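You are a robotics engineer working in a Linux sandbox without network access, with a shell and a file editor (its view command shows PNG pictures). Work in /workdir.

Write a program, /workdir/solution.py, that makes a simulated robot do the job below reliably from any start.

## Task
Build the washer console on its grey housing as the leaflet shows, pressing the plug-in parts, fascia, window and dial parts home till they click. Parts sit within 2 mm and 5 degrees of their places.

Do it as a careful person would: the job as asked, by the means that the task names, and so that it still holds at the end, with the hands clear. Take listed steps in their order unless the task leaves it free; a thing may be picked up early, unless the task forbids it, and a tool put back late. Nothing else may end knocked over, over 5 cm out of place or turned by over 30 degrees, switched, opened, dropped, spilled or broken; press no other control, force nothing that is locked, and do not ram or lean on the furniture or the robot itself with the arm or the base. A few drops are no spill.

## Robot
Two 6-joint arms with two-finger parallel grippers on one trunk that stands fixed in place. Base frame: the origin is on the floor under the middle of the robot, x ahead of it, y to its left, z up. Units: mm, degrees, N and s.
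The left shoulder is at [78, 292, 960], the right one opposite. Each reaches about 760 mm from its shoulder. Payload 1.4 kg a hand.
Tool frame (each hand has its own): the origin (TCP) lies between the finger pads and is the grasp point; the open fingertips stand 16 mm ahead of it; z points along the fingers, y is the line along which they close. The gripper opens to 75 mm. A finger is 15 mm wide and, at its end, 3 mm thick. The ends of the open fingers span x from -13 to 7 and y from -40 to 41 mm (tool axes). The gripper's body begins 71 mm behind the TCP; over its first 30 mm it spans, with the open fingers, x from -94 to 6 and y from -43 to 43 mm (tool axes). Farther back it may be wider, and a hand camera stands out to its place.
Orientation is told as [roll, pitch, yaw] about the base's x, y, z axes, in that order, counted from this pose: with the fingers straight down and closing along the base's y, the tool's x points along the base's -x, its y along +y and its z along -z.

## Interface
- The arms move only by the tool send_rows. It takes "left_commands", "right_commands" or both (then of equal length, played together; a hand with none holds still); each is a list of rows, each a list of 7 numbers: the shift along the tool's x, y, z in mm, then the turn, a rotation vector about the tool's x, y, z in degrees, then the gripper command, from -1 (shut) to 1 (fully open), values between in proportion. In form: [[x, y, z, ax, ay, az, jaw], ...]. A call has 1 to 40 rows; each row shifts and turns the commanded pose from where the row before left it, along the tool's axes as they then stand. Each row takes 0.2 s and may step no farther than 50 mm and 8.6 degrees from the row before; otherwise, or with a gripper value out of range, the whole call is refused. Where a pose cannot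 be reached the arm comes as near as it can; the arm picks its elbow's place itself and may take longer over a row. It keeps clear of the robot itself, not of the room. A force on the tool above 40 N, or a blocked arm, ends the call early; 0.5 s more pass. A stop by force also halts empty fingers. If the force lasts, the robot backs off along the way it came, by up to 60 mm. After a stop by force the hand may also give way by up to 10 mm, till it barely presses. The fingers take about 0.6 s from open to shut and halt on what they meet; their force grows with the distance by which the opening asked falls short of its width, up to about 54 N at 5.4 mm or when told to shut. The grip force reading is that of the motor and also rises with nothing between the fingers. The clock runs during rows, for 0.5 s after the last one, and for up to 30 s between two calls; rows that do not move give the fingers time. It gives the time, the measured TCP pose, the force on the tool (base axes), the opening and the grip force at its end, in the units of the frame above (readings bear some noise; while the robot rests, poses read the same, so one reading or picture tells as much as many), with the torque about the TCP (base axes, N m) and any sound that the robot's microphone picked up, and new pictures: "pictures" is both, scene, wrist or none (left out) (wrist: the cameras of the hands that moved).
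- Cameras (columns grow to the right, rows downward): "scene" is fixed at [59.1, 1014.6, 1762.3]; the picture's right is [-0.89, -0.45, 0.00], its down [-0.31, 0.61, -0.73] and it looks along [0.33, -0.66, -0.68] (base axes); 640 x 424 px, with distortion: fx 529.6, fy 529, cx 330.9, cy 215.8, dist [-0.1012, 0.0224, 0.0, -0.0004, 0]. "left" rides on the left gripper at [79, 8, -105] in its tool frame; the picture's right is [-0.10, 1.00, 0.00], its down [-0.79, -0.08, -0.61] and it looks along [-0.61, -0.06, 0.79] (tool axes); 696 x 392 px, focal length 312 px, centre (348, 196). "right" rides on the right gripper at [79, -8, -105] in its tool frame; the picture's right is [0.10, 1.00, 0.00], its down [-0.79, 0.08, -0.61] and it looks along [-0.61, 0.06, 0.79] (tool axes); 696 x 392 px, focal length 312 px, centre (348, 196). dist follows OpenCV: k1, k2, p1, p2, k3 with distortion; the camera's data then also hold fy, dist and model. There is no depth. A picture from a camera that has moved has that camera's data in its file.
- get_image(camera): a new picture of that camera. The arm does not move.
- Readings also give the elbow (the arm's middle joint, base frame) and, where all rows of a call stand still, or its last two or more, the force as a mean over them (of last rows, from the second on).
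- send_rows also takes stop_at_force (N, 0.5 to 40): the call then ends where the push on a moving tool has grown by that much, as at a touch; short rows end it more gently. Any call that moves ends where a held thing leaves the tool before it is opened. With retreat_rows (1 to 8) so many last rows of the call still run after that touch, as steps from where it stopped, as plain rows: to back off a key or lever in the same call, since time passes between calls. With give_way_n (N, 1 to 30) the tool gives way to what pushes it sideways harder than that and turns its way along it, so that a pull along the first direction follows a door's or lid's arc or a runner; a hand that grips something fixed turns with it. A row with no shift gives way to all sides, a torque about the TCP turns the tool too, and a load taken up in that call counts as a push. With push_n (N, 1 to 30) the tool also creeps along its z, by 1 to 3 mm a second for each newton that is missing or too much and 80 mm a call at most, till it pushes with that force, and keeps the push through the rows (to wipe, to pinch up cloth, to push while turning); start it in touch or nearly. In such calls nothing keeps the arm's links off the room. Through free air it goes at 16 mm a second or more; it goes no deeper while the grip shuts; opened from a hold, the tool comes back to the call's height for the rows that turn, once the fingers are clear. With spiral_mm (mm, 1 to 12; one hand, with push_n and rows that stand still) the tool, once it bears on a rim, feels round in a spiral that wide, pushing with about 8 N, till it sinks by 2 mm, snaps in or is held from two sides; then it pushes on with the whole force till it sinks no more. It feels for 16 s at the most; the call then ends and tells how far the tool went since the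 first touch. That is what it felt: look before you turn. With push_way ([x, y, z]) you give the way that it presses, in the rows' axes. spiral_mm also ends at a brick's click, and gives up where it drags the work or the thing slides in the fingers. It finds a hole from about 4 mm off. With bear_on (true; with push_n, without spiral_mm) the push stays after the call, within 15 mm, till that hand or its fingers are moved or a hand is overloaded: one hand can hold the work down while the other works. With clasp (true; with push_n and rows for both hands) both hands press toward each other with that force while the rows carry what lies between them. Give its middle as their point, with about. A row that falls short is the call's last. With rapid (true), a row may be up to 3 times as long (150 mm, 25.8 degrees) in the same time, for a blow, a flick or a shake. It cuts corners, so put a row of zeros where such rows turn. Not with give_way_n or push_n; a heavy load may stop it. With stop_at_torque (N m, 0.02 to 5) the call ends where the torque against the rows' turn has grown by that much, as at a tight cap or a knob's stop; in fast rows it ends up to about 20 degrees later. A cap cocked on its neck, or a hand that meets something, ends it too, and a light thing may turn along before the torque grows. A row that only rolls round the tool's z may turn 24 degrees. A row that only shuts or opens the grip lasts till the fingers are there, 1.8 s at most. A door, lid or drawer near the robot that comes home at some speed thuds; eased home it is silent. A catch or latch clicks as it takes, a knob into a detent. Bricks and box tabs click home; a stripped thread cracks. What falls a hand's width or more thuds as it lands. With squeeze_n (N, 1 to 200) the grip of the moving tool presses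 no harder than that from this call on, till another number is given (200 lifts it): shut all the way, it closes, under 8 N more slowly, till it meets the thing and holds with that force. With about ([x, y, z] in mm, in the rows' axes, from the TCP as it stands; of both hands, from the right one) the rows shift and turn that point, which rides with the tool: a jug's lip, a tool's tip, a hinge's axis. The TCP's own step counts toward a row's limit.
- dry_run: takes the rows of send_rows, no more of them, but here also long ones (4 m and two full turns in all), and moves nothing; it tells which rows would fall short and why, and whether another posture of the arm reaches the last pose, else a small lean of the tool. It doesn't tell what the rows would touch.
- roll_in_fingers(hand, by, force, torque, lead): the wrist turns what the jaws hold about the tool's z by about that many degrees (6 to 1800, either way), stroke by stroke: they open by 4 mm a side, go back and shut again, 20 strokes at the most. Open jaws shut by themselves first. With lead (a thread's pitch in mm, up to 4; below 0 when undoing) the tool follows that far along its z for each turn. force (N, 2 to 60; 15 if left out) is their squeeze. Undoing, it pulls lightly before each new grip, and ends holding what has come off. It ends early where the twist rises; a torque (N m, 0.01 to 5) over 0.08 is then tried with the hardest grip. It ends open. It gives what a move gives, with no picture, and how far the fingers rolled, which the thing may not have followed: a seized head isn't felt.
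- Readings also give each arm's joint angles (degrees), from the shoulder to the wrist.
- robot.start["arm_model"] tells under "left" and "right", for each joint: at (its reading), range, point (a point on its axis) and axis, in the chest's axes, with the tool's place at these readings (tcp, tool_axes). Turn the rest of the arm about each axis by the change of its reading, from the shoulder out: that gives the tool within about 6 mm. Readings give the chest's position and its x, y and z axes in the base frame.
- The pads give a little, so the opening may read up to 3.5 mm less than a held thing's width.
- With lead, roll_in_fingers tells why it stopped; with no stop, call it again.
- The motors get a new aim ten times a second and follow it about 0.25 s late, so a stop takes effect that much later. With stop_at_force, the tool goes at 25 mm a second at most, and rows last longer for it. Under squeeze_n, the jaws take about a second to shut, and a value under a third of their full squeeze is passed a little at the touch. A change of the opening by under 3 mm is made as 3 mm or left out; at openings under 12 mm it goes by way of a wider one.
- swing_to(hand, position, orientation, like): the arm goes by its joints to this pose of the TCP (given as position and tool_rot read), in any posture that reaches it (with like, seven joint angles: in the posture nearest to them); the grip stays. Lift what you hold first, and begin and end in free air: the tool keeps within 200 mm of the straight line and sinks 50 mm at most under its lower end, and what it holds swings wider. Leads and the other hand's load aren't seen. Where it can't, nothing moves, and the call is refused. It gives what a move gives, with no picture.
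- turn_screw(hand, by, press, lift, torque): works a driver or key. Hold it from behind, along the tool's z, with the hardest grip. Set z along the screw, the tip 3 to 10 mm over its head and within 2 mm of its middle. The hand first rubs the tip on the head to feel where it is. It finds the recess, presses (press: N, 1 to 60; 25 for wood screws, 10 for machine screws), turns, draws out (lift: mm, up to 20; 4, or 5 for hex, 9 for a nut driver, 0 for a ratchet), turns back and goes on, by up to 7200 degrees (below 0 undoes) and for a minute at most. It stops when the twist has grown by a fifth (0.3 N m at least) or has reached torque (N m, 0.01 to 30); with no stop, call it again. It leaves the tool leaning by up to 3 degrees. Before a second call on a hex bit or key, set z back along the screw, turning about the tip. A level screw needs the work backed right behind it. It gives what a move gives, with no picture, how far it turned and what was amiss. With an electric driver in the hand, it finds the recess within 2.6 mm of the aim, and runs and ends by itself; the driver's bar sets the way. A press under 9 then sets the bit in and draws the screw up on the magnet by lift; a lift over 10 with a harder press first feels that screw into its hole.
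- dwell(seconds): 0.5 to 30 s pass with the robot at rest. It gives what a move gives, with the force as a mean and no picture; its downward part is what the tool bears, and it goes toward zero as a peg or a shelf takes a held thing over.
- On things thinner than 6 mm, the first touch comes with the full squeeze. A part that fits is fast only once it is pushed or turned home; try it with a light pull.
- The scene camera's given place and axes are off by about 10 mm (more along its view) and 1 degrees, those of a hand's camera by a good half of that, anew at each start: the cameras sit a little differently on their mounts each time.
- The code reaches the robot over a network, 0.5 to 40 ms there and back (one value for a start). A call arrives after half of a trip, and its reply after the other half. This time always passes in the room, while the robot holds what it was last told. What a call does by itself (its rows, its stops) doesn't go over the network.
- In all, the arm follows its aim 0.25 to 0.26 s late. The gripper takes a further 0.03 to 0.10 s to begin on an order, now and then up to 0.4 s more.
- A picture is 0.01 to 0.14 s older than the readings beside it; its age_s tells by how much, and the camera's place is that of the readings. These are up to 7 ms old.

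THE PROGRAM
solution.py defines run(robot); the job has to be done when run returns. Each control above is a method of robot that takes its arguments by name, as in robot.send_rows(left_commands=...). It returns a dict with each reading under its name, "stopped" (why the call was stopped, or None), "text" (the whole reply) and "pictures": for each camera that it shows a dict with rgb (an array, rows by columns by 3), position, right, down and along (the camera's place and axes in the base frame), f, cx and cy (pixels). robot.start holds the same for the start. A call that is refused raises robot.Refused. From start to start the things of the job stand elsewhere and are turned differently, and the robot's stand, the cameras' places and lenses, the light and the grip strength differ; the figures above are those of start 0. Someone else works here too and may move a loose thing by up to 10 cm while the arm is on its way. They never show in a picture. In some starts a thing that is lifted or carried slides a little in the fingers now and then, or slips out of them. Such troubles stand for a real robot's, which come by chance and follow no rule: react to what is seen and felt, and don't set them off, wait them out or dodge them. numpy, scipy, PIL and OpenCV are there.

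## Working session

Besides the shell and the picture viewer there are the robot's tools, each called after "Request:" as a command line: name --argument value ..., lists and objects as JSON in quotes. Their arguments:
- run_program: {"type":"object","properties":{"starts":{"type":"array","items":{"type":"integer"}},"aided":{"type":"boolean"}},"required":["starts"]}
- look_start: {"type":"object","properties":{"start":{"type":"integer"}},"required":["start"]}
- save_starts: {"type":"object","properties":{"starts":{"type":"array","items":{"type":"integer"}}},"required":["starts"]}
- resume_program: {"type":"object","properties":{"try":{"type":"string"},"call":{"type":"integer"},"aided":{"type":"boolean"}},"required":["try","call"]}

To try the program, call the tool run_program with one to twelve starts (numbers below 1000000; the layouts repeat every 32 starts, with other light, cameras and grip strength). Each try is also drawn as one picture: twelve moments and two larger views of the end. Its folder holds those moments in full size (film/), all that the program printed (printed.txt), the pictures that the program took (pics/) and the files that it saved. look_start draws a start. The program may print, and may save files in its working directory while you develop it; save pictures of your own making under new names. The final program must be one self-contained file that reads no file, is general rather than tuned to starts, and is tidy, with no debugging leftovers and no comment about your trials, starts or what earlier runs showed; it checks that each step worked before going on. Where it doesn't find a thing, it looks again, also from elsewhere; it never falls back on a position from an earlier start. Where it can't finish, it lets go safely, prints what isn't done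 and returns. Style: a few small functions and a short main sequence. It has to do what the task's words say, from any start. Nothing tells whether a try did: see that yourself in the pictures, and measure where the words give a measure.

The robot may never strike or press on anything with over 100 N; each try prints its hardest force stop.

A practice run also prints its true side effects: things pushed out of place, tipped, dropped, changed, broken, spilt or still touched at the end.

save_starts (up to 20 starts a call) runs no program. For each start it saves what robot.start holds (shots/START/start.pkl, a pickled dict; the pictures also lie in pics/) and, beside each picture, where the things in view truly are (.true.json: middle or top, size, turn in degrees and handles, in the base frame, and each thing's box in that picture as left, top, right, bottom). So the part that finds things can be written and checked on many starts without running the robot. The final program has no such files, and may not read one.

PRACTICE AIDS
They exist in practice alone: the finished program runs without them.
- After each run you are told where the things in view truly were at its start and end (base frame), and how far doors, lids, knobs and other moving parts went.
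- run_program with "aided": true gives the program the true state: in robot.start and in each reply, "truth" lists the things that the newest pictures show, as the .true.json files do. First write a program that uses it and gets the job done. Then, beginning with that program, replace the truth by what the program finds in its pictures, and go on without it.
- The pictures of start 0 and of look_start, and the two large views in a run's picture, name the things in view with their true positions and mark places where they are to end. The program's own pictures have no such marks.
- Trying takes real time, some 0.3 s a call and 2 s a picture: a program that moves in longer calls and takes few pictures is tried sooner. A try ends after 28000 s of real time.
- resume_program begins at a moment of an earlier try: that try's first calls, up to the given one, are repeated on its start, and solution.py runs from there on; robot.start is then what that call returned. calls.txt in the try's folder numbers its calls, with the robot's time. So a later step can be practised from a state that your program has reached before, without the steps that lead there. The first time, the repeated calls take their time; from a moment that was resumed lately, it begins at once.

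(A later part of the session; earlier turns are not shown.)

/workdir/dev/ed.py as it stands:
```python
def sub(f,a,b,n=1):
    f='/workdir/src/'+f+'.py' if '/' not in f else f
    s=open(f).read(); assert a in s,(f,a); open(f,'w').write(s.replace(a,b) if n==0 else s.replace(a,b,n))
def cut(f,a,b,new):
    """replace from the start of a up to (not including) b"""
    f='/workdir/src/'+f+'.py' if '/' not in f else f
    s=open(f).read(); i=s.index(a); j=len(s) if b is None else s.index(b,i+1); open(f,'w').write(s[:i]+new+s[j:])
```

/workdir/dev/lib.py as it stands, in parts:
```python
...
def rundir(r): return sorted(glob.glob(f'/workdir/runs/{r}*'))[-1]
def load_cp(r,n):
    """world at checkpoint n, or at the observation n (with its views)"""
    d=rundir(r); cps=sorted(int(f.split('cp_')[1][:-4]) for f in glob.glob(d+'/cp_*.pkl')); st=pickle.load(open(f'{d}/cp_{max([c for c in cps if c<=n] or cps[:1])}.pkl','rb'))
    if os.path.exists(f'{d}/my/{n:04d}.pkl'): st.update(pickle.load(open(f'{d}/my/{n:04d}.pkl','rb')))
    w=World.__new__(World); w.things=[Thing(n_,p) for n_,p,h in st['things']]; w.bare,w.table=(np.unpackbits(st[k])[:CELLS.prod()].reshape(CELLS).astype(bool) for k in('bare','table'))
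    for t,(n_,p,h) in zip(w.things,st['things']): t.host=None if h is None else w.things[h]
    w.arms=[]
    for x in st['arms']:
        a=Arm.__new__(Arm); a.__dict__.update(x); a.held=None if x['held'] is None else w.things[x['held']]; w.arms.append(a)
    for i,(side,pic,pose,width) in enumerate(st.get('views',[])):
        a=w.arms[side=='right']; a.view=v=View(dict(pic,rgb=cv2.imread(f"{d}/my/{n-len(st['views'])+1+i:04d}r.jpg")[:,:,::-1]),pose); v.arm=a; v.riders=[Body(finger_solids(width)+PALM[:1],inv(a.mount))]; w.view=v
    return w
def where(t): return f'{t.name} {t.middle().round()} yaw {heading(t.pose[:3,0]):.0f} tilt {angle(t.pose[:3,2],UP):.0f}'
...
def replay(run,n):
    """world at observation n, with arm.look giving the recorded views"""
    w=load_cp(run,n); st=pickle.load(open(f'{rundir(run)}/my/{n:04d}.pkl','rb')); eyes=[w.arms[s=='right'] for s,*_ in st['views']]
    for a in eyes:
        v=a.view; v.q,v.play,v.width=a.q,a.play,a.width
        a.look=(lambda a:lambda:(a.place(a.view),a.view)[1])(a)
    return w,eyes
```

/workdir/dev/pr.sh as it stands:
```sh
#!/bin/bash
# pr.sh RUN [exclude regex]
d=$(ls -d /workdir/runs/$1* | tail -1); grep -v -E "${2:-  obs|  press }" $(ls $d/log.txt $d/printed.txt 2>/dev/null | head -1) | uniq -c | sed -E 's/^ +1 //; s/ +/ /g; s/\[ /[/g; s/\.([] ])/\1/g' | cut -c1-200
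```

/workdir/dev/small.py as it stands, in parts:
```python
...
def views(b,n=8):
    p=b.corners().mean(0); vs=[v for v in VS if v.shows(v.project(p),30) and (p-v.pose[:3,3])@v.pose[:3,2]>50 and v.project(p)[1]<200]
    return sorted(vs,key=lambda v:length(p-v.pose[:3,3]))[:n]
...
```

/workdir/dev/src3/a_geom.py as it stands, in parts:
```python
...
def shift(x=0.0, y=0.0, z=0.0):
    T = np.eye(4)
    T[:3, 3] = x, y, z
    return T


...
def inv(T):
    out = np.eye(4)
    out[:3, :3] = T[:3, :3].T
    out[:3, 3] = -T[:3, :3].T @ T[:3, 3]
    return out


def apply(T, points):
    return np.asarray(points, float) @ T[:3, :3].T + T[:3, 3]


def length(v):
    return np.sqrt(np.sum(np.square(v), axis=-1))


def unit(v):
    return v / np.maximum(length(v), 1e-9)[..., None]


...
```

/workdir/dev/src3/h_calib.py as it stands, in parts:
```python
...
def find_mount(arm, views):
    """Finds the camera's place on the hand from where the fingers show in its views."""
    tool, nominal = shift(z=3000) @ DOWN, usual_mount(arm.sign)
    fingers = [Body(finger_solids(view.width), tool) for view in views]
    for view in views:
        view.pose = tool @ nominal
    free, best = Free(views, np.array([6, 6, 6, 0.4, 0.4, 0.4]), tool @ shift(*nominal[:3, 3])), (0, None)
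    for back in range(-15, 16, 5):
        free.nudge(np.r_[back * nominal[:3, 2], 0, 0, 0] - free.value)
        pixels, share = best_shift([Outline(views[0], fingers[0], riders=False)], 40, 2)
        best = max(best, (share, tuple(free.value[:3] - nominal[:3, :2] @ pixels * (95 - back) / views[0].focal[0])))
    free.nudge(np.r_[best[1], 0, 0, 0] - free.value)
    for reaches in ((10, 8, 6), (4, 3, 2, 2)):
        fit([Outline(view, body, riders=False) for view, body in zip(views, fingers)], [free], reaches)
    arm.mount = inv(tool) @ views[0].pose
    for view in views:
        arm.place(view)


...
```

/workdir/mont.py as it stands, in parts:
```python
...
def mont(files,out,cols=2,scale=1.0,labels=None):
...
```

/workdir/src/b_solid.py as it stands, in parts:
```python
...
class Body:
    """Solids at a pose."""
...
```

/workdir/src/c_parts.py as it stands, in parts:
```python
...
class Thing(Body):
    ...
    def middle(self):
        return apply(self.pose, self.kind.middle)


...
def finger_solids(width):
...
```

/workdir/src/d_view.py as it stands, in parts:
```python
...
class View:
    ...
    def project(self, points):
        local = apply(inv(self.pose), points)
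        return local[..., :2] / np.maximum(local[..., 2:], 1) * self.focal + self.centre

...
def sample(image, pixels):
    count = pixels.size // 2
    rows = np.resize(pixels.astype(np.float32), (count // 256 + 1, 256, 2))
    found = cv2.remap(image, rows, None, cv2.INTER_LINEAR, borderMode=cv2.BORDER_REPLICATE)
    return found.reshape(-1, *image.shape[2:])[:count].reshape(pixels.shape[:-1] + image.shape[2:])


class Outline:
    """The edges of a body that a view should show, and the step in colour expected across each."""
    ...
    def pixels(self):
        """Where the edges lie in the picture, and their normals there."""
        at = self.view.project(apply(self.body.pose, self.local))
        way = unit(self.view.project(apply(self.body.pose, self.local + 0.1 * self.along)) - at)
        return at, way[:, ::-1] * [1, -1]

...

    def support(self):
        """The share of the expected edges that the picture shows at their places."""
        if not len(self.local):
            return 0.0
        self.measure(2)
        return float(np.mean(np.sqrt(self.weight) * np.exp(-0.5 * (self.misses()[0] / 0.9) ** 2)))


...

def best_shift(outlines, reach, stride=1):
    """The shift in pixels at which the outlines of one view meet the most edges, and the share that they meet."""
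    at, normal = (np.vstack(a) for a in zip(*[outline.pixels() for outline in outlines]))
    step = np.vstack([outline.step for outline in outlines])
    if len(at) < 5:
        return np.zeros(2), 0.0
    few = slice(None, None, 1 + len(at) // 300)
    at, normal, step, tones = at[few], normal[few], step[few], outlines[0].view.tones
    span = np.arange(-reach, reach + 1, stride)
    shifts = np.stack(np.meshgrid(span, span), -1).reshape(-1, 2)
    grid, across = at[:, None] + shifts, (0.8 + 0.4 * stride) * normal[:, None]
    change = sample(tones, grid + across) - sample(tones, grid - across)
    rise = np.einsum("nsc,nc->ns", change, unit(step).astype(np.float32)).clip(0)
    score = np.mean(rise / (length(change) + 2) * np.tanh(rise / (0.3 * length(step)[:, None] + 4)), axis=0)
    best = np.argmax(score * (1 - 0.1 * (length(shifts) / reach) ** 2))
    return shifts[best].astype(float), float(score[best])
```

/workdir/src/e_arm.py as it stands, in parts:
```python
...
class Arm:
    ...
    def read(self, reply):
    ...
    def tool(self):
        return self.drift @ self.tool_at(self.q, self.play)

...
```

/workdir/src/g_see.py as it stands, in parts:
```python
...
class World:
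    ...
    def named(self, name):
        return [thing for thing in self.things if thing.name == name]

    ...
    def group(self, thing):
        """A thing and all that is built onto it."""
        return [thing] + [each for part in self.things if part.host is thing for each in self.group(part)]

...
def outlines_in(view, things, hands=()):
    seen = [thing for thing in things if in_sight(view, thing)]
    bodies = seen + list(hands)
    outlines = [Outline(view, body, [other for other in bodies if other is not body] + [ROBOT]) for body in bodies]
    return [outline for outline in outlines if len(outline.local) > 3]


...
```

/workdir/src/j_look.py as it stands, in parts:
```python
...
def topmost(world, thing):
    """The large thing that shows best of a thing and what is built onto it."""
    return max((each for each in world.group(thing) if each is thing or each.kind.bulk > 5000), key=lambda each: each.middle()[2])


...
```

View /workdir/v/a.png

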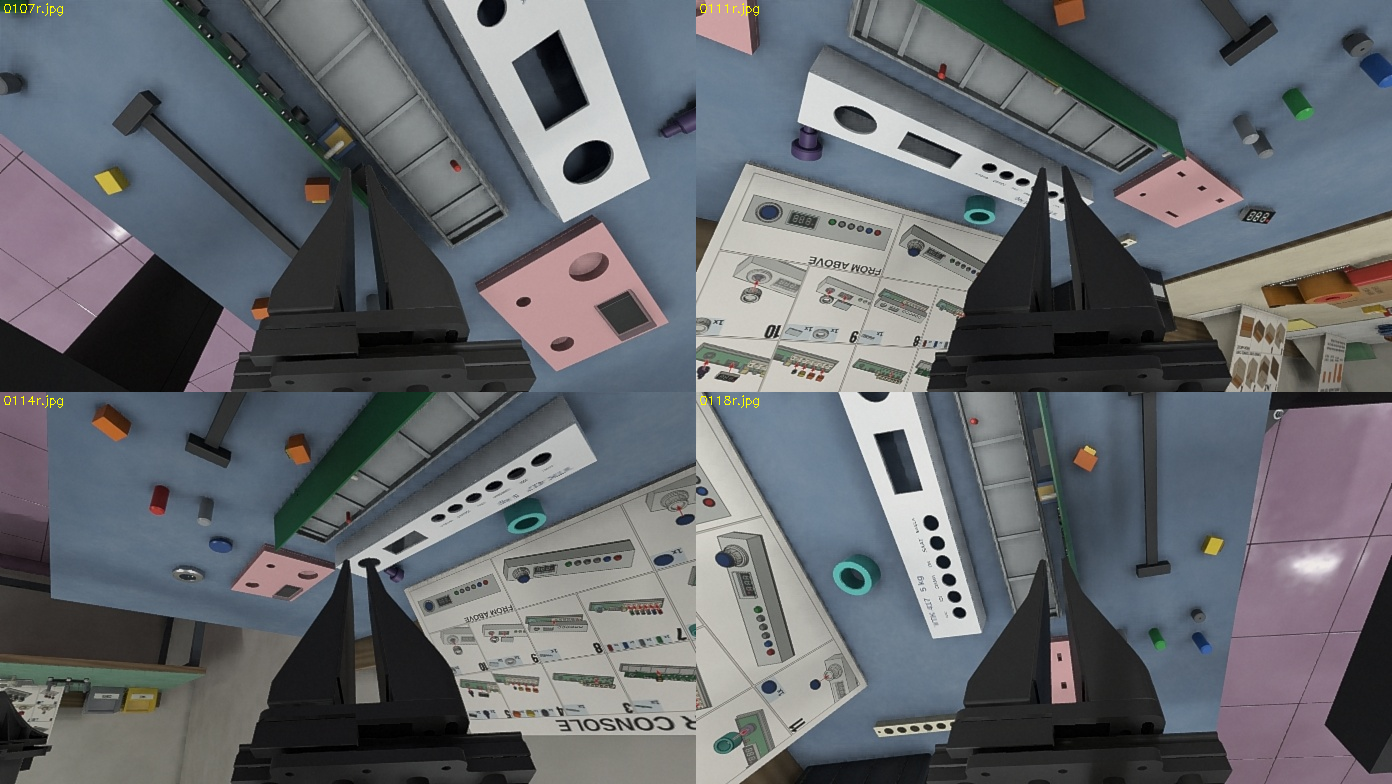

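```bash
cd /workdir; dev/pr.sh 054_start23 | grep -v "clear way" | awk '$1>=60 && $1<=446' | cut -c1-150 | head -120
```

```text
 62 SURVEY unknown [] fascia [561 111 756] yaw -98 tilt 0 housing [401 -71 748] yaw -86 tilt 0 board [313 -87 763] yaw -94 tilt 0
 62 CHECKPOINT survey cpu 79 real 144 mem 623
 72 found board [313 -87 763] yaw -94 tilt 0 moved 0.3 0 best 0.62
 82 found housing [401 -71 749] yaw -86 tilt 0 moved 0.2 0 best 0.72
 82 MOVE board right w 22 cost 0.0 final leans 0 0
 86 there edges 0.64 share 0.84 moved [-0 0.6 -0.3]
 93 there edges 0.64 share 0.87 moved [0.2 0 -0.2]
 95 shut 21.60
 97 taken w 21.60 in hand [0.3 -0 -0.6 -0.1 0.2 -0.1]
 99 DROP board row 4 of 14 at [337 -79 801] tilt 0
 100 TROUBLE the board has slipped out
 102 TROUBLE the board has slipped out
 104 recovered
 113 found board [311 -89 763] yaw -91 tilt 0 moved 28.5 0 best 0.51
 113 truth [312.0, -89.0, 763.0] yaw -90.00 tilt 0
 122 found board [311 -89 763] yaw -91 tilt 0 moved 0.6 0 best 0.61
 122 truth [312.0, -89.0, 763.0] yaw -90.00 tilt 0
 132 found housing [413 -69 749] yaw -87 tilt 0 moved 0.3 0 best 0.38
 132 MOVE board right w 18 cost 0.0 final leans 0 0
 136 there edges 0.64 share 0.82 moved [-0.1 0.7 -0.6]
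 143 there edges 0.57 share 0.88 moved [-0 0.4 -0.5]
 147 shut 17.60
 149 taken w 17.60 in hand [0.1 0.1 0.7 0 -0 0.1]
 153 watcher [-169.5 169.9 127.2]
 155 guess 0.57 [0 0 0 -0 -0 0]
 155 load [0.3 0 -0.4 0.2 0 -0.1] sup 0.58 base 0.29 w 17.60
 167 lined [-1.7 0.5 -0.6 0 0.2 0.1]
 170 misfit fit_in [1.5 11 ] [0.2 1.4 9.4 0.4 -0.6 0 ]
 173 guess 0.56 [0 0 0 0 -0 -0]
 173 load [-0.1 0.1 0.2 0.2 0 -0 ] sup 0.56 base 0.46 w 17.60
 181 lined [0.7 -0.1 -0.4 0.1 -0.1 -0.1]
 184 misfit fit_in [2 10.9] [-0.9 1.6 9.5 0.4 -0.5 0.1]
 187 guess 0.57 [0 0 0 0 -0 -0]
 187 load [0 -0 -0.1 0.3 0 -0 ] sup 0.58 base 0.46 w 17.60
 194 lined [0.3 -1 -3.5 -0.1 0.1 -0.1]
 197 misfit fit_in [1.8 11.4] [1.5 0.7 9.3 0.8 -0.7 0.1]
 200 guess 0.55 [0 0 0 -0 -0 -0]
 200 load [-0.1 0 0.1 0 0 0 ] sup 0.56 base 0.46 w 17.60
 204 lined [-0.5 -0 1.1 -0.1 -0 -0 ]
 207 misfit fit_in [1.5 11.6] [-0.8 0.9 9.1 0.8 -0.9 -0.1]
 210 guess 0.56 [0 -0 0 -0 -0 -0]
 210 load [0 -0 -0 0.1 0.1 0 ] sup 0.56 base 0.48 w 17.60
 221 lined [0.3 0.1 -0.6 0.2 -0.1 0.2]
 224 misfit fit_in [2.9 11.3] [1.7 2.1 9.4 0.2 -0.8 -0.1]
 227 guess 0.56 [0 0 0 0 -0 -0]
 227 load [-0.1 0.1 0.3 0.2 -0 -0 ] sup 0.56 base 0.45 w 17.60
 230 lined [-0.5 0.7 -0.3 0.2 0.1 0.1]
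 233 misfit fit_in [1.1 11.2] [0.3 -0.5 9.3 0.4 -0.7 -0.2]
 234 TROUBLE the board does not go in
 238 put aside board
 243 guess 0.52 [-0 -0 -0.1 -0 0 -0 ]
 243 load [-0.2 0 0.2 0.1 0 0.1] sup 0.52 base 0.00 w 17.60
 249 recovered
 259 found board [258 -486 751] yaw -117 tilt 0 moved 2.1 0 best 0.52
 259 truth [262.0, -485.0, 751.0] yaw -116.00 tilt 0
 268 found housing [414 -69 749] yaw -87 tilt 0 moved 0.6 0 best 0.40
 268 MOVE board right w 18 cost 0.0 final leans 10 10
 272 there edges 0.66 share 0.87 moved [-0 -1.4 0.1]
 279 there edges 0.62 share 0.82 moved [0.5 0.2 0.1]
 281 shut 17.60
 283 taken w 17.60 in hand [-0.7 0 -0.2 0.2 0 0.1]
 288 watcher [-168.7 170.1 128.5]
 290 guess 0.63 [-0 0 0 0 -0 0]
 290 load [0.1 -0.1 -0.2 -0.5 -0.2 -0.1] sup 0.63 base 0.32 w 17.60
 301 lined [-0.4 -0.2 0.3 0.1 0.4 -0 ]
 304 misfit fit_in [5.4 11.8] [-1.8 4.4 9.7 0.7 0.7 -0.3]
 307 guess 0.62 [-0 -0 0 -0 -0 0]
 307 load [0 0 0 0.1 -0.1 0.1] sup 0.62 base 0.36 w 17.60
 321 lined [0.8 -0.5 -0.2 -0.1 -0.1 -0 ]
 324 misfit fit_in [4.3 12.6] [-1.9 3.9 9.9 0.6 1 -0 ]
 327 guess 0.62 [-0 -0 -0 -0 -0 -0]
 327 load [0 0.1 -0 0.1 -0 0 ] sup 0.62 base 0.42 w 17.60
 339 lined [0.3 0.1 -1.3 0.1 -0.3 0.1]
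 342 misfit fit_in [4.9 11 ] [-2.8 3.8 9.5 0.6 0.5 0.1]
 345 guess 0.61 [-0 -0 0 -0 -0 -0]
 345 load [0 0.1 -0 0 -0.1 0 ] sup 0.62 base 0.43 w 17.60
 349 lined [-0.7 0.3 1.8 0.1 0.2 -0 ]
 352 misfit fit_in [4.7 9.6] [-1.7 3.6 9 0.6 -0.1 -0.3]
 355 guess 0.61 [0 0 -0 -0 0 0]
 355 load [0 0.1 0 -0 -0.2 -0 ] sup 0.61 base 0.45 w 17.60
 358 lined [0.2 -0 1.6 0.2 0.1 0 ]
 361 misfit fit_in [5.2 10.6] [-2.2 4.2 9.2 0.2 -0.5 -0.2]
 364 guess 0.60 [0 0 0 -0 -0 0]
 364 load [-0.1 -0 0.2 -0.1 -0.1 -0 ] sup 0.61 base 0.45 w 17.60
 372 lined [-0.2 -0.5 -0.6 0 -0 0.2]
 375 misfit fit_in [4.2 11.2] [-2.8 2.6 8.1 0.7 -1.2 -0.2]
 376 TROUBLE the board does not go in
 379 put aside board
 384 guess 0.51 [-0 -0 -0 -0.2 0 -0 ]
 384 load [-0 0.1 0.1 0.4 0.1 0.1] sup 0.52 base 0.00 w 17.60
 392 recovered
 401 found board [260 -448 751] yaw -86 tilt 0 moved 0.5 1 best 0.51
 401 truth [264.0, -448.0, 751.0] yaw -86.00 tilt 0
 411 found housing [413 -43 749] yaw -87 tilt 0 moved 12.7 0 best 0.43
 411 MOVE board right w 22 cost 0.0 final leans 0 0
 415 there edges 0.63 share 0.81 moved [0.6 -1.7 -0.5]
 422 there edges 0.64 share 0.81 moved [0.6 0.4 0.1]
 424 shut 21.60
 426 taken w 21.60 in hand [-0.2 -0 0.9 0.1 -0.2 -0.1]
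 430 watcher [-59.3 235.3 126.4]
 432 guess 0.63 [-0 -0 0 0 -0 -0]
 432 load [0.5 0 0.8 -0 -3.6 0.1] sup 0.64 base 0.50 w 21.60
 435 lined [0.9 0.6 -1.4 0.4 -0 0.1]
 438 misfit fit_in [0.4 -0 ] [0.2 -0.3 -0 -0 -0 -0 ]
 443 guess 0.66 [-0 -0 0 -0.1 0 -0 ]
 443 misfit is_seated [0.5 -0 ] [0 -0.4 -0.1 -0.2 0 -0 ]
 445 CHECKPOINT DONE board cpu 205 real 626 mem 623
```

```bash
cd /workdir; dev/pr.sh 054_start25 | grep -v "clear way" | awk '($1>=1197 && $1<=1289) || ($1>=1410 && $1<=1575)' | cut -c1-150 | head -120
```

```text
1197 found blue key [421 -216 754] yaw 0 tilt 0 moved 0.3 0 best 0.52
1197 truth [422.0, -217.0, 755.0] yaw 169.00 tilt 0
1197 MOVE blue key right w 14 cost 0.1 final leans 25 25
1201 there edges 0.63 share 0.90 moved [-0.2 -0.1 0 ]
1207 there edges 0.58 share 0.85 moved [0.1 -0.2 0 ]
1211 shut 12.70
1213 taken w 12.70 in hand [0 -0 -1.4 0.1 -0.4 0 ]
1219 watcher [-231.6 -61.8 124.5]
1221 guess 0.48 [-0.1 0.1 -0.4 0.1 0.1 -0 ]
1221 load [-0.1 0.1 0.1 -0.1 -1 0 ] sup 0.47 base 0.50 w 12.70
1225 lined [-2.4 -1.7 3.3 -1.3 0.4 -0.1]
1228 misfit fit_in [1 1.1] [-1 -0.2 1 0.5 -0 -0.2]
1233 guess 0.60 [0.4 0.2 9 2.2 0.2 -0 ]
1233 misfit is_seated [0.4 9.3] [0.4 0.1 9.1 2.4 0.2 -0 ]
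1249 found blue key [506 66 768] yaw -166 tilt 2 moved 8.0 0 best 0.42
1249 truth [507.0, 66.0, 768.0] yaw 1.00 tilt 0
1249 MOVE blue key left w 14 cost 0.1 final leans 17 15
1253 there edges 0.63 share 0.59 moved [-0.3 0.8 0.4]
1259 there edges 0.54 share 0.37 moved [0.1 0.4 0.2]
1263 shut 12.70
1265 taken w 12.70 in hand [0.1 0.1 -0.3 -0.6 -1.2 0.2]
1269 watcher [-120.1 -209.6 125.9]
1271 guess 0.52 [-0 -0.1 -0.1 -1 0.1 -0 ]
1271 load [-1.1 -0 1.3 0.1 1 -0 ] sup 0.50 base 0.56 w 12.70
1279 lined [0.3 2 2.9 -0.2 0.3 -0 ]
1282 misfit fit_in [1.2 1.2] [-0.6 1 1.2 -0 0.1 0.1]
1287 guess 0.52 [-0.4 0.2 0.2 -0.2 0.1 -0 ]
1287 misfit is_seated [0.9 0.5] [-0.7 0.5 0.5 -0.4 -0 0 ]
1289 CHECKPOINT DONE blue key cpu 469 real 1756 mem 654
1410 found grey key [349 -108 754] yaw 0 tilt 0 moved 0.1 0 best 0.48
1410 truth [349.0, -109.0, 755.0] yaw -97.00 tilt 0
1410 MOVE grey key left w 14 cost 0.1 final leans 20 20
1416 there edges 0.57 share 0.89 moved [0.1 -0.5 0 ]
1424 there edges 0.43 share 0.87 moved [0 -0.5 -0 ]
1428 shut 13.00
1430 taken w 13.00 in hand [-2.3 0 -0.4 -0.3 -2.9 0.2]
1434 watcher [0.4 -244 125.9]
1436 guess 0.49 [0.2 0.1 0 0.2 -0.2 -0 ]
1436 load [0.2 -0 -0.8 -0 1.7 0 ] sup 0.59 base 0.58 w 13.00
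1436 TROUBLE the grey key has slid too far in the fingers
1439 put aside grey key
1444 guess 0.45 [0 0.2 -0 0.7 0 -0 ]
1444 load [0.1 -0.1 0.1 0.2 -1.2 -0 ] sup 0.45 base 0.60 w 13.00
1450 recovered
1460 found grey key [439 126 754] yaw -92 tilt 1 moved 1.9 0 best 0.49
1460 truth [438.0, 125.0, 755.0] yaw -9.00 tilt 0
1460 MOVE grey key right w 14 cost 0.1 final leans 29 30
1466 there edges 0.46 share 0.90 moved [-0.4 0.2 0 ]
1473 there edges 0.38 share 0.84 moved [0.4 0.1 0 ]
1477 shut 13.00
1479 taken w 13.00 in hand [-0.8 0.1 -0.2 -0.2 -2.4 -0 ]
1483 watcher [-212.1 214.5 124.2]
1485 guess 0.60 [-0.1 0.3 0.1 1.7 0 0 ]
1485 load [0.6 -0.1 -0.9 0.2 -0.2 -0 ] sup 0.58 base 0.63 w 13.00
1485 TROUBLE the grey key has slid too far in the fingers
1487 put aside grey key
1492 guess 0.47 [0 0.1 0.1 0.9 -0.1 0 ]
1492 load [0.1 0.1 0.1 -0 -0.7 -0 ] sup 0.46 base 0.60 w 13.00
1500 recovered
1512 found grey key [440 126 754] yaw -91 tilt 0 moved 1.3 0 best 0.51
1512 truth [439.0, 126.0, 755.0] yaw -54.00 tilt 0
1512 MOVE grey key left w 14 cost 0.0 final leans 0 0
1516 there edges 0.57 share 0.86 moved [-0.2 -0.1 -0 ]
1522 there edges 0.52 share 0.86 moved [-0 0.1 -0 ]
1525 shut 13.00
1527 taken w 12.70 in hand [-0.5 0.1 -0.3 0.3 -1.2 -0 ]
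1532 watcher [78.6 -292 125.8]
1534 guess 0.55 [0.2 0 0.7 0.8 -0.3 0 ]
1534 load [0.4 -0.1 -0.6 -0.1 -0.1 -0 ] sup 0.58 base 0.55 w 12.70
1537 lined [-0.7 -0.4 0.4 0.2 0.6 0.1]
1553 lined [-6.9 -3.2 0.6 0.8 1.5 -2.6]
1556 misfit fit_in [10.8 12.4] [-9.3 -5.6 12.3 -0.1 1.6 -1.3]
1559 guess 0.58 [-0 0 0.1 0.2 0 -0 ]
1559 load [0.3 0 -0.4 0 1.4 0 ] sup 0.58 base 0.52 w 12.70
1563 lined [1.9 1.9 -3.5 0.1 -0.5 -0.1]
1566 misfit fit_in [0.5 0.9] [0.2 0.4 0.8 0.2 0.2 0.2]
1571 guess 0.69 [0.6 0.1 0.3 0.5 -1.1 0 ]
1571 misfit is_seated [1.1 0.5] [1.1 0.1 0.4 0.6 -0.8 0 ]
1573 CHECKPOINT DONE grey key cpu 550 real 2137 mem 654
```

```bash
cd /workdir; for r in runs/04[4-9]* runs/05[0-3]*; do [ -f $r/log.txt ] && grep -E "found .* moved ([0-9]{2,}|[5-9])\.|has moved" $r/log.txt | sed "s|^|${r#runs/} |" | cut -c1-130; done; python3 - <<'E'
exec(open('/workdir/dev/lib.py').read())
fs=[f'runs/054_start23/my/{n:04d}.jpg' for n in (82,107,110,113,125,128,129,132,155,154)]
fs=[f for f in fs if os.path.exists(f)][:6]
mont([cv2.resize(cv2.imread(f),None,fx=.5,fy=.5,interpolation=cv2.INTER_AREA) for f in fs],'/workdir/v/a.png',2,1,[f[-9:] for f in fs])
E
```

```text
047_start104  231   found relay [320. 299. 747.] yaw -0 tilt 90 moved 13.2 91 best 0.55
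047_start104  982 TROUBLE the grey key has moved
047_start105  229 TROUBLE the relay has moved
047_start105  242   found relay [214. 431. 747.] yaw 88 tilt 90 moved 54.6 3 best 0.55
047_start105  274   found relay [306. 397. 747.] yaw 95 tilt 90 moved 60.5 45 best 0.65
047_start106 1069 TROUBLE the fascia has moved
047_start106 1141   found window [ 492. -286.  755.] yaw 90 tilt 0 moved 6.6 3 best 0.39
047_start107  474   found buzzer [638. 296. 748.] yaw 4 tilt 180 moved 100.5 179 best 0.50
050_start108  208   found key frame [693. 358. 746.] yaw 152 tilt 0 moved 7.2 0 best 0.72
050_start109  615 TROUBLE the red key has moved
050_start109  990   found window [ 451. -301.  755.] yaw -90 tilt 0 moved 6.7 1 best 0.37
051_start26   90   found knob [ 751. -235.  757.] yaw -76 tilt 90 moved 41.3 90 best 0.32
051_start4   89   found knob [ 738. -461.  757.] yaw -86 tilt 90 moved 42.4 89 best 0.31
051_start5   91   found light ring [ 760. -346.  751.] yaw 0 tilt 0 moved 29.2 0 best 0.74
052_start4   91   found knob [ 704. -459.  749.] yaw 10 tilt 0 moved 9.7 0 best 0.41
052_start5   92   found light ring [ 762. -348.  751.] yaw 0 tilt 0 moved 29.9 0 best 0.74
052_start5  215   found capacitor [735.   3. 745.] yaw 33 tilt 90 moved 62.5 173 best 0.44
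052_start5  237   found capacitor [689.  21. 745.] yaw -126 tilt 90 moved 19.4 163 best 0.71
053_start112  358 TROUBLE the capacitor has moved
053_start112  381   found capacitor [189. 137. 745.] yaw -149 tilt 90 moved 66.4 0 best 0.54
053_start112 1132   found window [ 559. -190.  755.] yaw 96 tilt 1 moved 7.6 1 best 0.34
```

View /workdir/v/a.png

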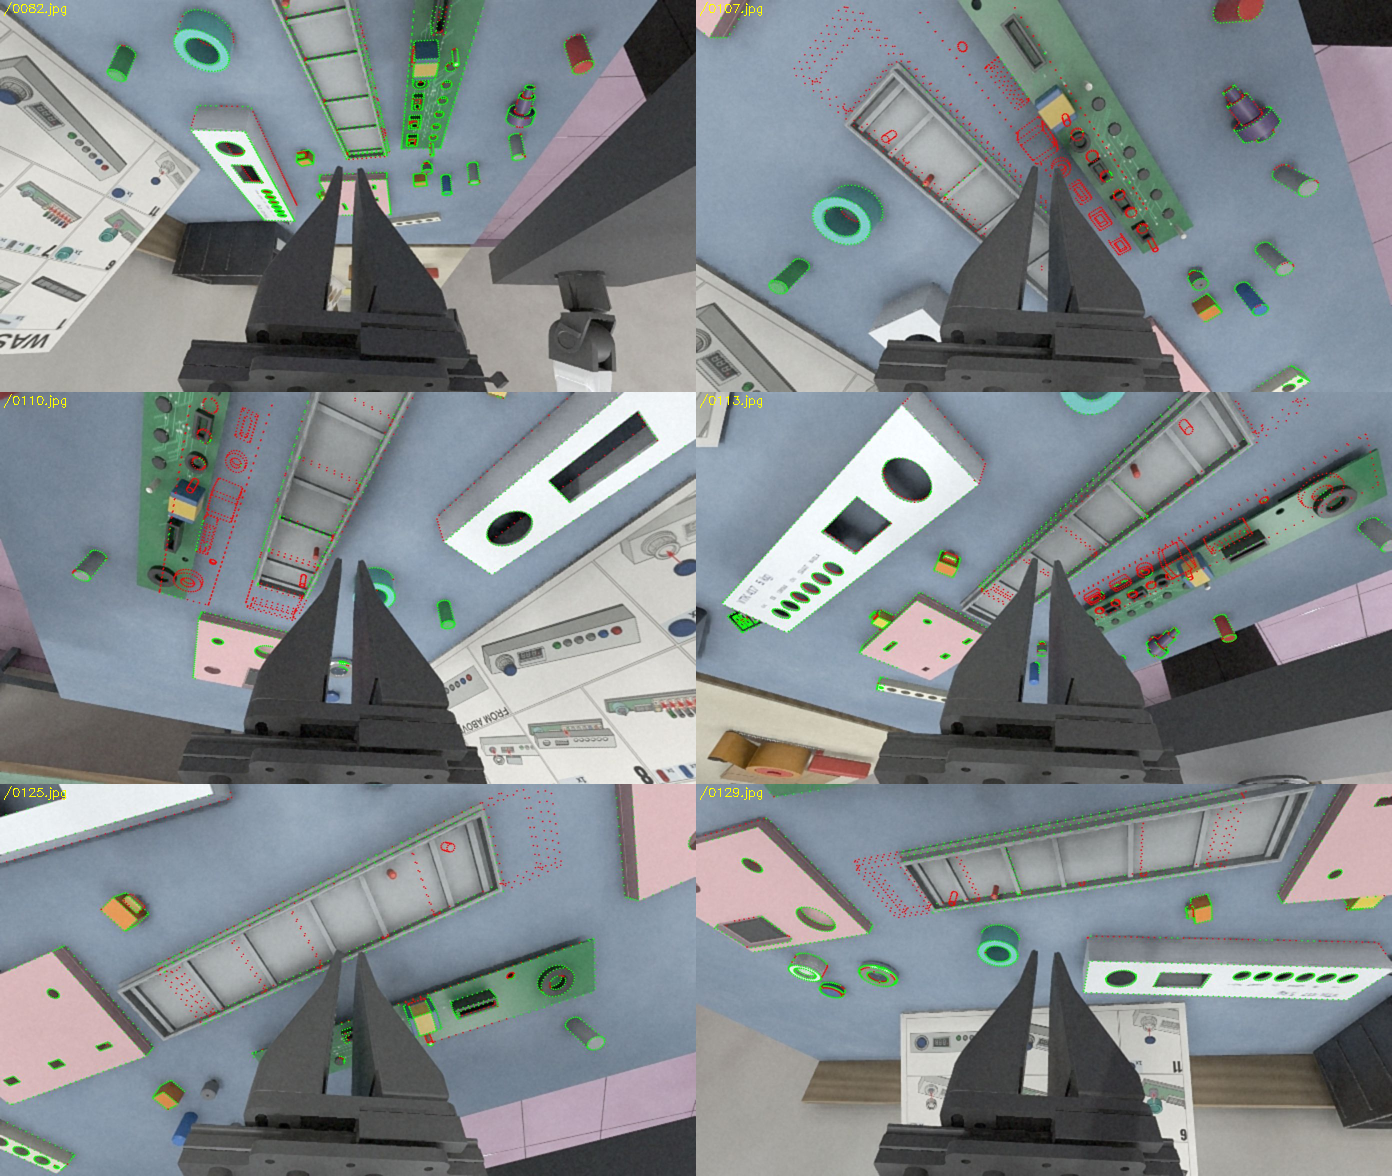

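```bash
cd /workdir; python3 - <<'E'
import sys; sys.path.insert(0,'dev')
from ed import *
cut('d_view','def best_shift',None,'''def best_shift(outline, reach):
    """The shift in pixels at which an outline meets the most edges, and the share that it meets."""
    span = np.arange(-reach, reach + 1.0, 2)
    shifts = np.stack(np.meshgrid(span, span), -1).reshape(-1, 2)
    score = outline.met_at(outline.pixels()[0][:, None] + shifts).sum(0) / max(len(outline.local), 5)
    best = np.argmax(score * (1 - 0.1 * (length(shifts) / reach) ** 2))
    return shifts[best], float(score[best])


def slid(outlines, thing):
    """How far along itself a long thing lies from where it is thought to be. Its long edges don't tell."""
    shifts, met = np.arange(-110, 111.0), 0
    for outline in outlines:
        if outline.body is thing and len(outline.local):
            places = outline.view.project(apply(thing.pose, outline.local[:, None] + shifts[:, None] * [1, 0, 0]))
            met += outline.met_at(places)[np.abs(outline.along[:, 0]) < 0.7].sum(0)
    return shifts[np.argmax((met + 20) * np.where(np.abs(shifts) < 4, 1.15, 1))]
''')
sub('d_view','''    def support(self):
        """The share''','''    def met_at(self, places):
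        """How well each edge is met at each of some other places in the picture."""
        across = 1.6 * self.pixels()[1][:, None]
        change = sample(self.view.tones, places + across) - sample(self.view.tones, places - across)
        rise = np.einsum("nsc,nc->ns", change, unit(self.step).astype(np.float32)).clip(0)
        return rise / (length(change) + 2) * np.tanh(rise / (0.3 * length(self.step)[:, None] + 4))

    def support(self):
        """The share''')
sub('h_calib','best_shift([Outline(views[0], fingers[0], riders=False)], 40, 2)','best_shift(Outline(views[0], fingers[0], riders=False), 40)')
E
cat > dev/slidtest.py <<'E'
exec(open('/workdir/dev/lib.py').read())
rng=np.random.default_rng(0); R=collections.defaultdict(list)
for run in sys.argv[1:]:
    d=rundir(run); L=open(d+'/log.txt').read().split('\n')
    calls=[(int(l.split()[0]),l.split()[1]) for l in L if len(l.split())>1 and l.split()[1] in('load','there')]
    for n,what in calls:
        if not os.path.exists(f'{d}/my/{n:04d}.pkl'): continue
        w,eyes=replay(run,n); views=[a.view for a in eyes]; things=[t for t in w.things if not t.kind.rough]
        if what=='load':
            if not eyes[0].held or length(eyes[0].held.middle()-w.named('housing')[0].middle())>170: continue
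            t=topmost(w,w.named('housing')[0])
        else:
            t=min([x for x in things if x.kind.grips and not x.host],key=lambda x:length(x.middle()-eyes[0].tool()[:3,3]))
            if not t.kind.large: continue
        hands=[Body(finger_solids(a.width),a.tool()) for a in eyes]
        def outs(): return [o for v,own in zip(views,hands) for o in outlines_in(v,things,[h for h in hands if h is not own])]
        o=outs(); t0=time.time(); s=slid(o,t); dt=time.time()-t0
        by=rng.choice([-1,1])*rng.uniform(8,90); mv=t.pose@shift(by)@inv(t.pose); root=w.named('housing')[0] if what=='load' else t
        for x in w.group(root): x.pose=mv@x.pose
        o=outs(); s2=slid(o,t)
        R[what,t.name].append((abs(s)>3,abs(s2)>3,abs(s2+by)<3))
        if abs(s)>3 or abs(s2)<=3: print(run,n,what,t.name,len(eyes),'own',s,'shifted',round(by),s2,round(dt,2))
for k,v in R.items(): print(k,len(v),np.mean(v,0))
E
export OMP_NUM_THREADS=1; time python3 dev/slidtest.py 054_start23 053_start112 053_start115 050_start108 050_start109
```

```text
054_start23 155 load housing 2 own -40.0 shifted 68 -108.0 0.01
054_start23 173 load housing 2 own -39.0 shifted 53 3.0 0.01
054_start23 187 load housing 2 own -39.0 shifted 75 81.0 0.01
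054_start23 200 load housing 2 own -40.0 shifted 8 -48.0 0.01
054_start23 210 load housing 2 own -39.0 shifted -11 -28.0 0.01
054_start23 227 load housing 2 own -41.0 shifted 68 -3.0 0.01
054_start23 290 load housing 2 own -41.0 shifted -43 2.0 0.01
054_start23 307 load housing 2 own -39.0 shifted -10 -29.0 0.0
054_start23 327 load housing 2 own -38.0 shifted -63 25.0 0.01
054_start23 345 load housing 2 own -34.0 shifted -61 27.0 0.01
054_start23 355 load housing 2 own -31.0 shifted -39 8.0 0.01
054_start23 364 load housing 2 own -28.0 shifted 90 77.0 0.0
054_start23 461 there key frame 1 own 0.0 shifted 19 2.0 0.01
054_start23 2121 there fascia 1 own 42.0 shifted -38 80.0 0.01
054_start23 2128 there fascia 1 own 42.0 shifted 60 -17.0 0.01
054_start23 2158 load board 2 own -3.0 shifted -86 -3.0 0.0
053_start115 992 load board 2 own 0.0 shifted 84 0.0 0.0
050_start108 1185 load board 2 own 0.0 shifted -34 3.0 0.0
050_start109 663 load board 2 own 0.0 shifted 73 -3.0 0.0
050_start109 955 load board 2 own 0.0 shifted -78 3.0 0.0
050_start109 1165 load fascia 2 own 0.0 shifted 88 3.0 0.0
('there', 'board') 18 [0. 1. 1.]
('load', 'housing') 17 [0.71 0.82 0.29]
('there', 'key frame') 16 [0.   0.94 0.88]
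('load', 'board') 87 [0.   0.94 0.94]
('there', 'fascia') 18 [0.11 1.   0.89]
('load', 'fascia') 31 [0.   0.97 0.97]
real	1m39.625s
user	1m37.664s
sys	0m0.991s
```

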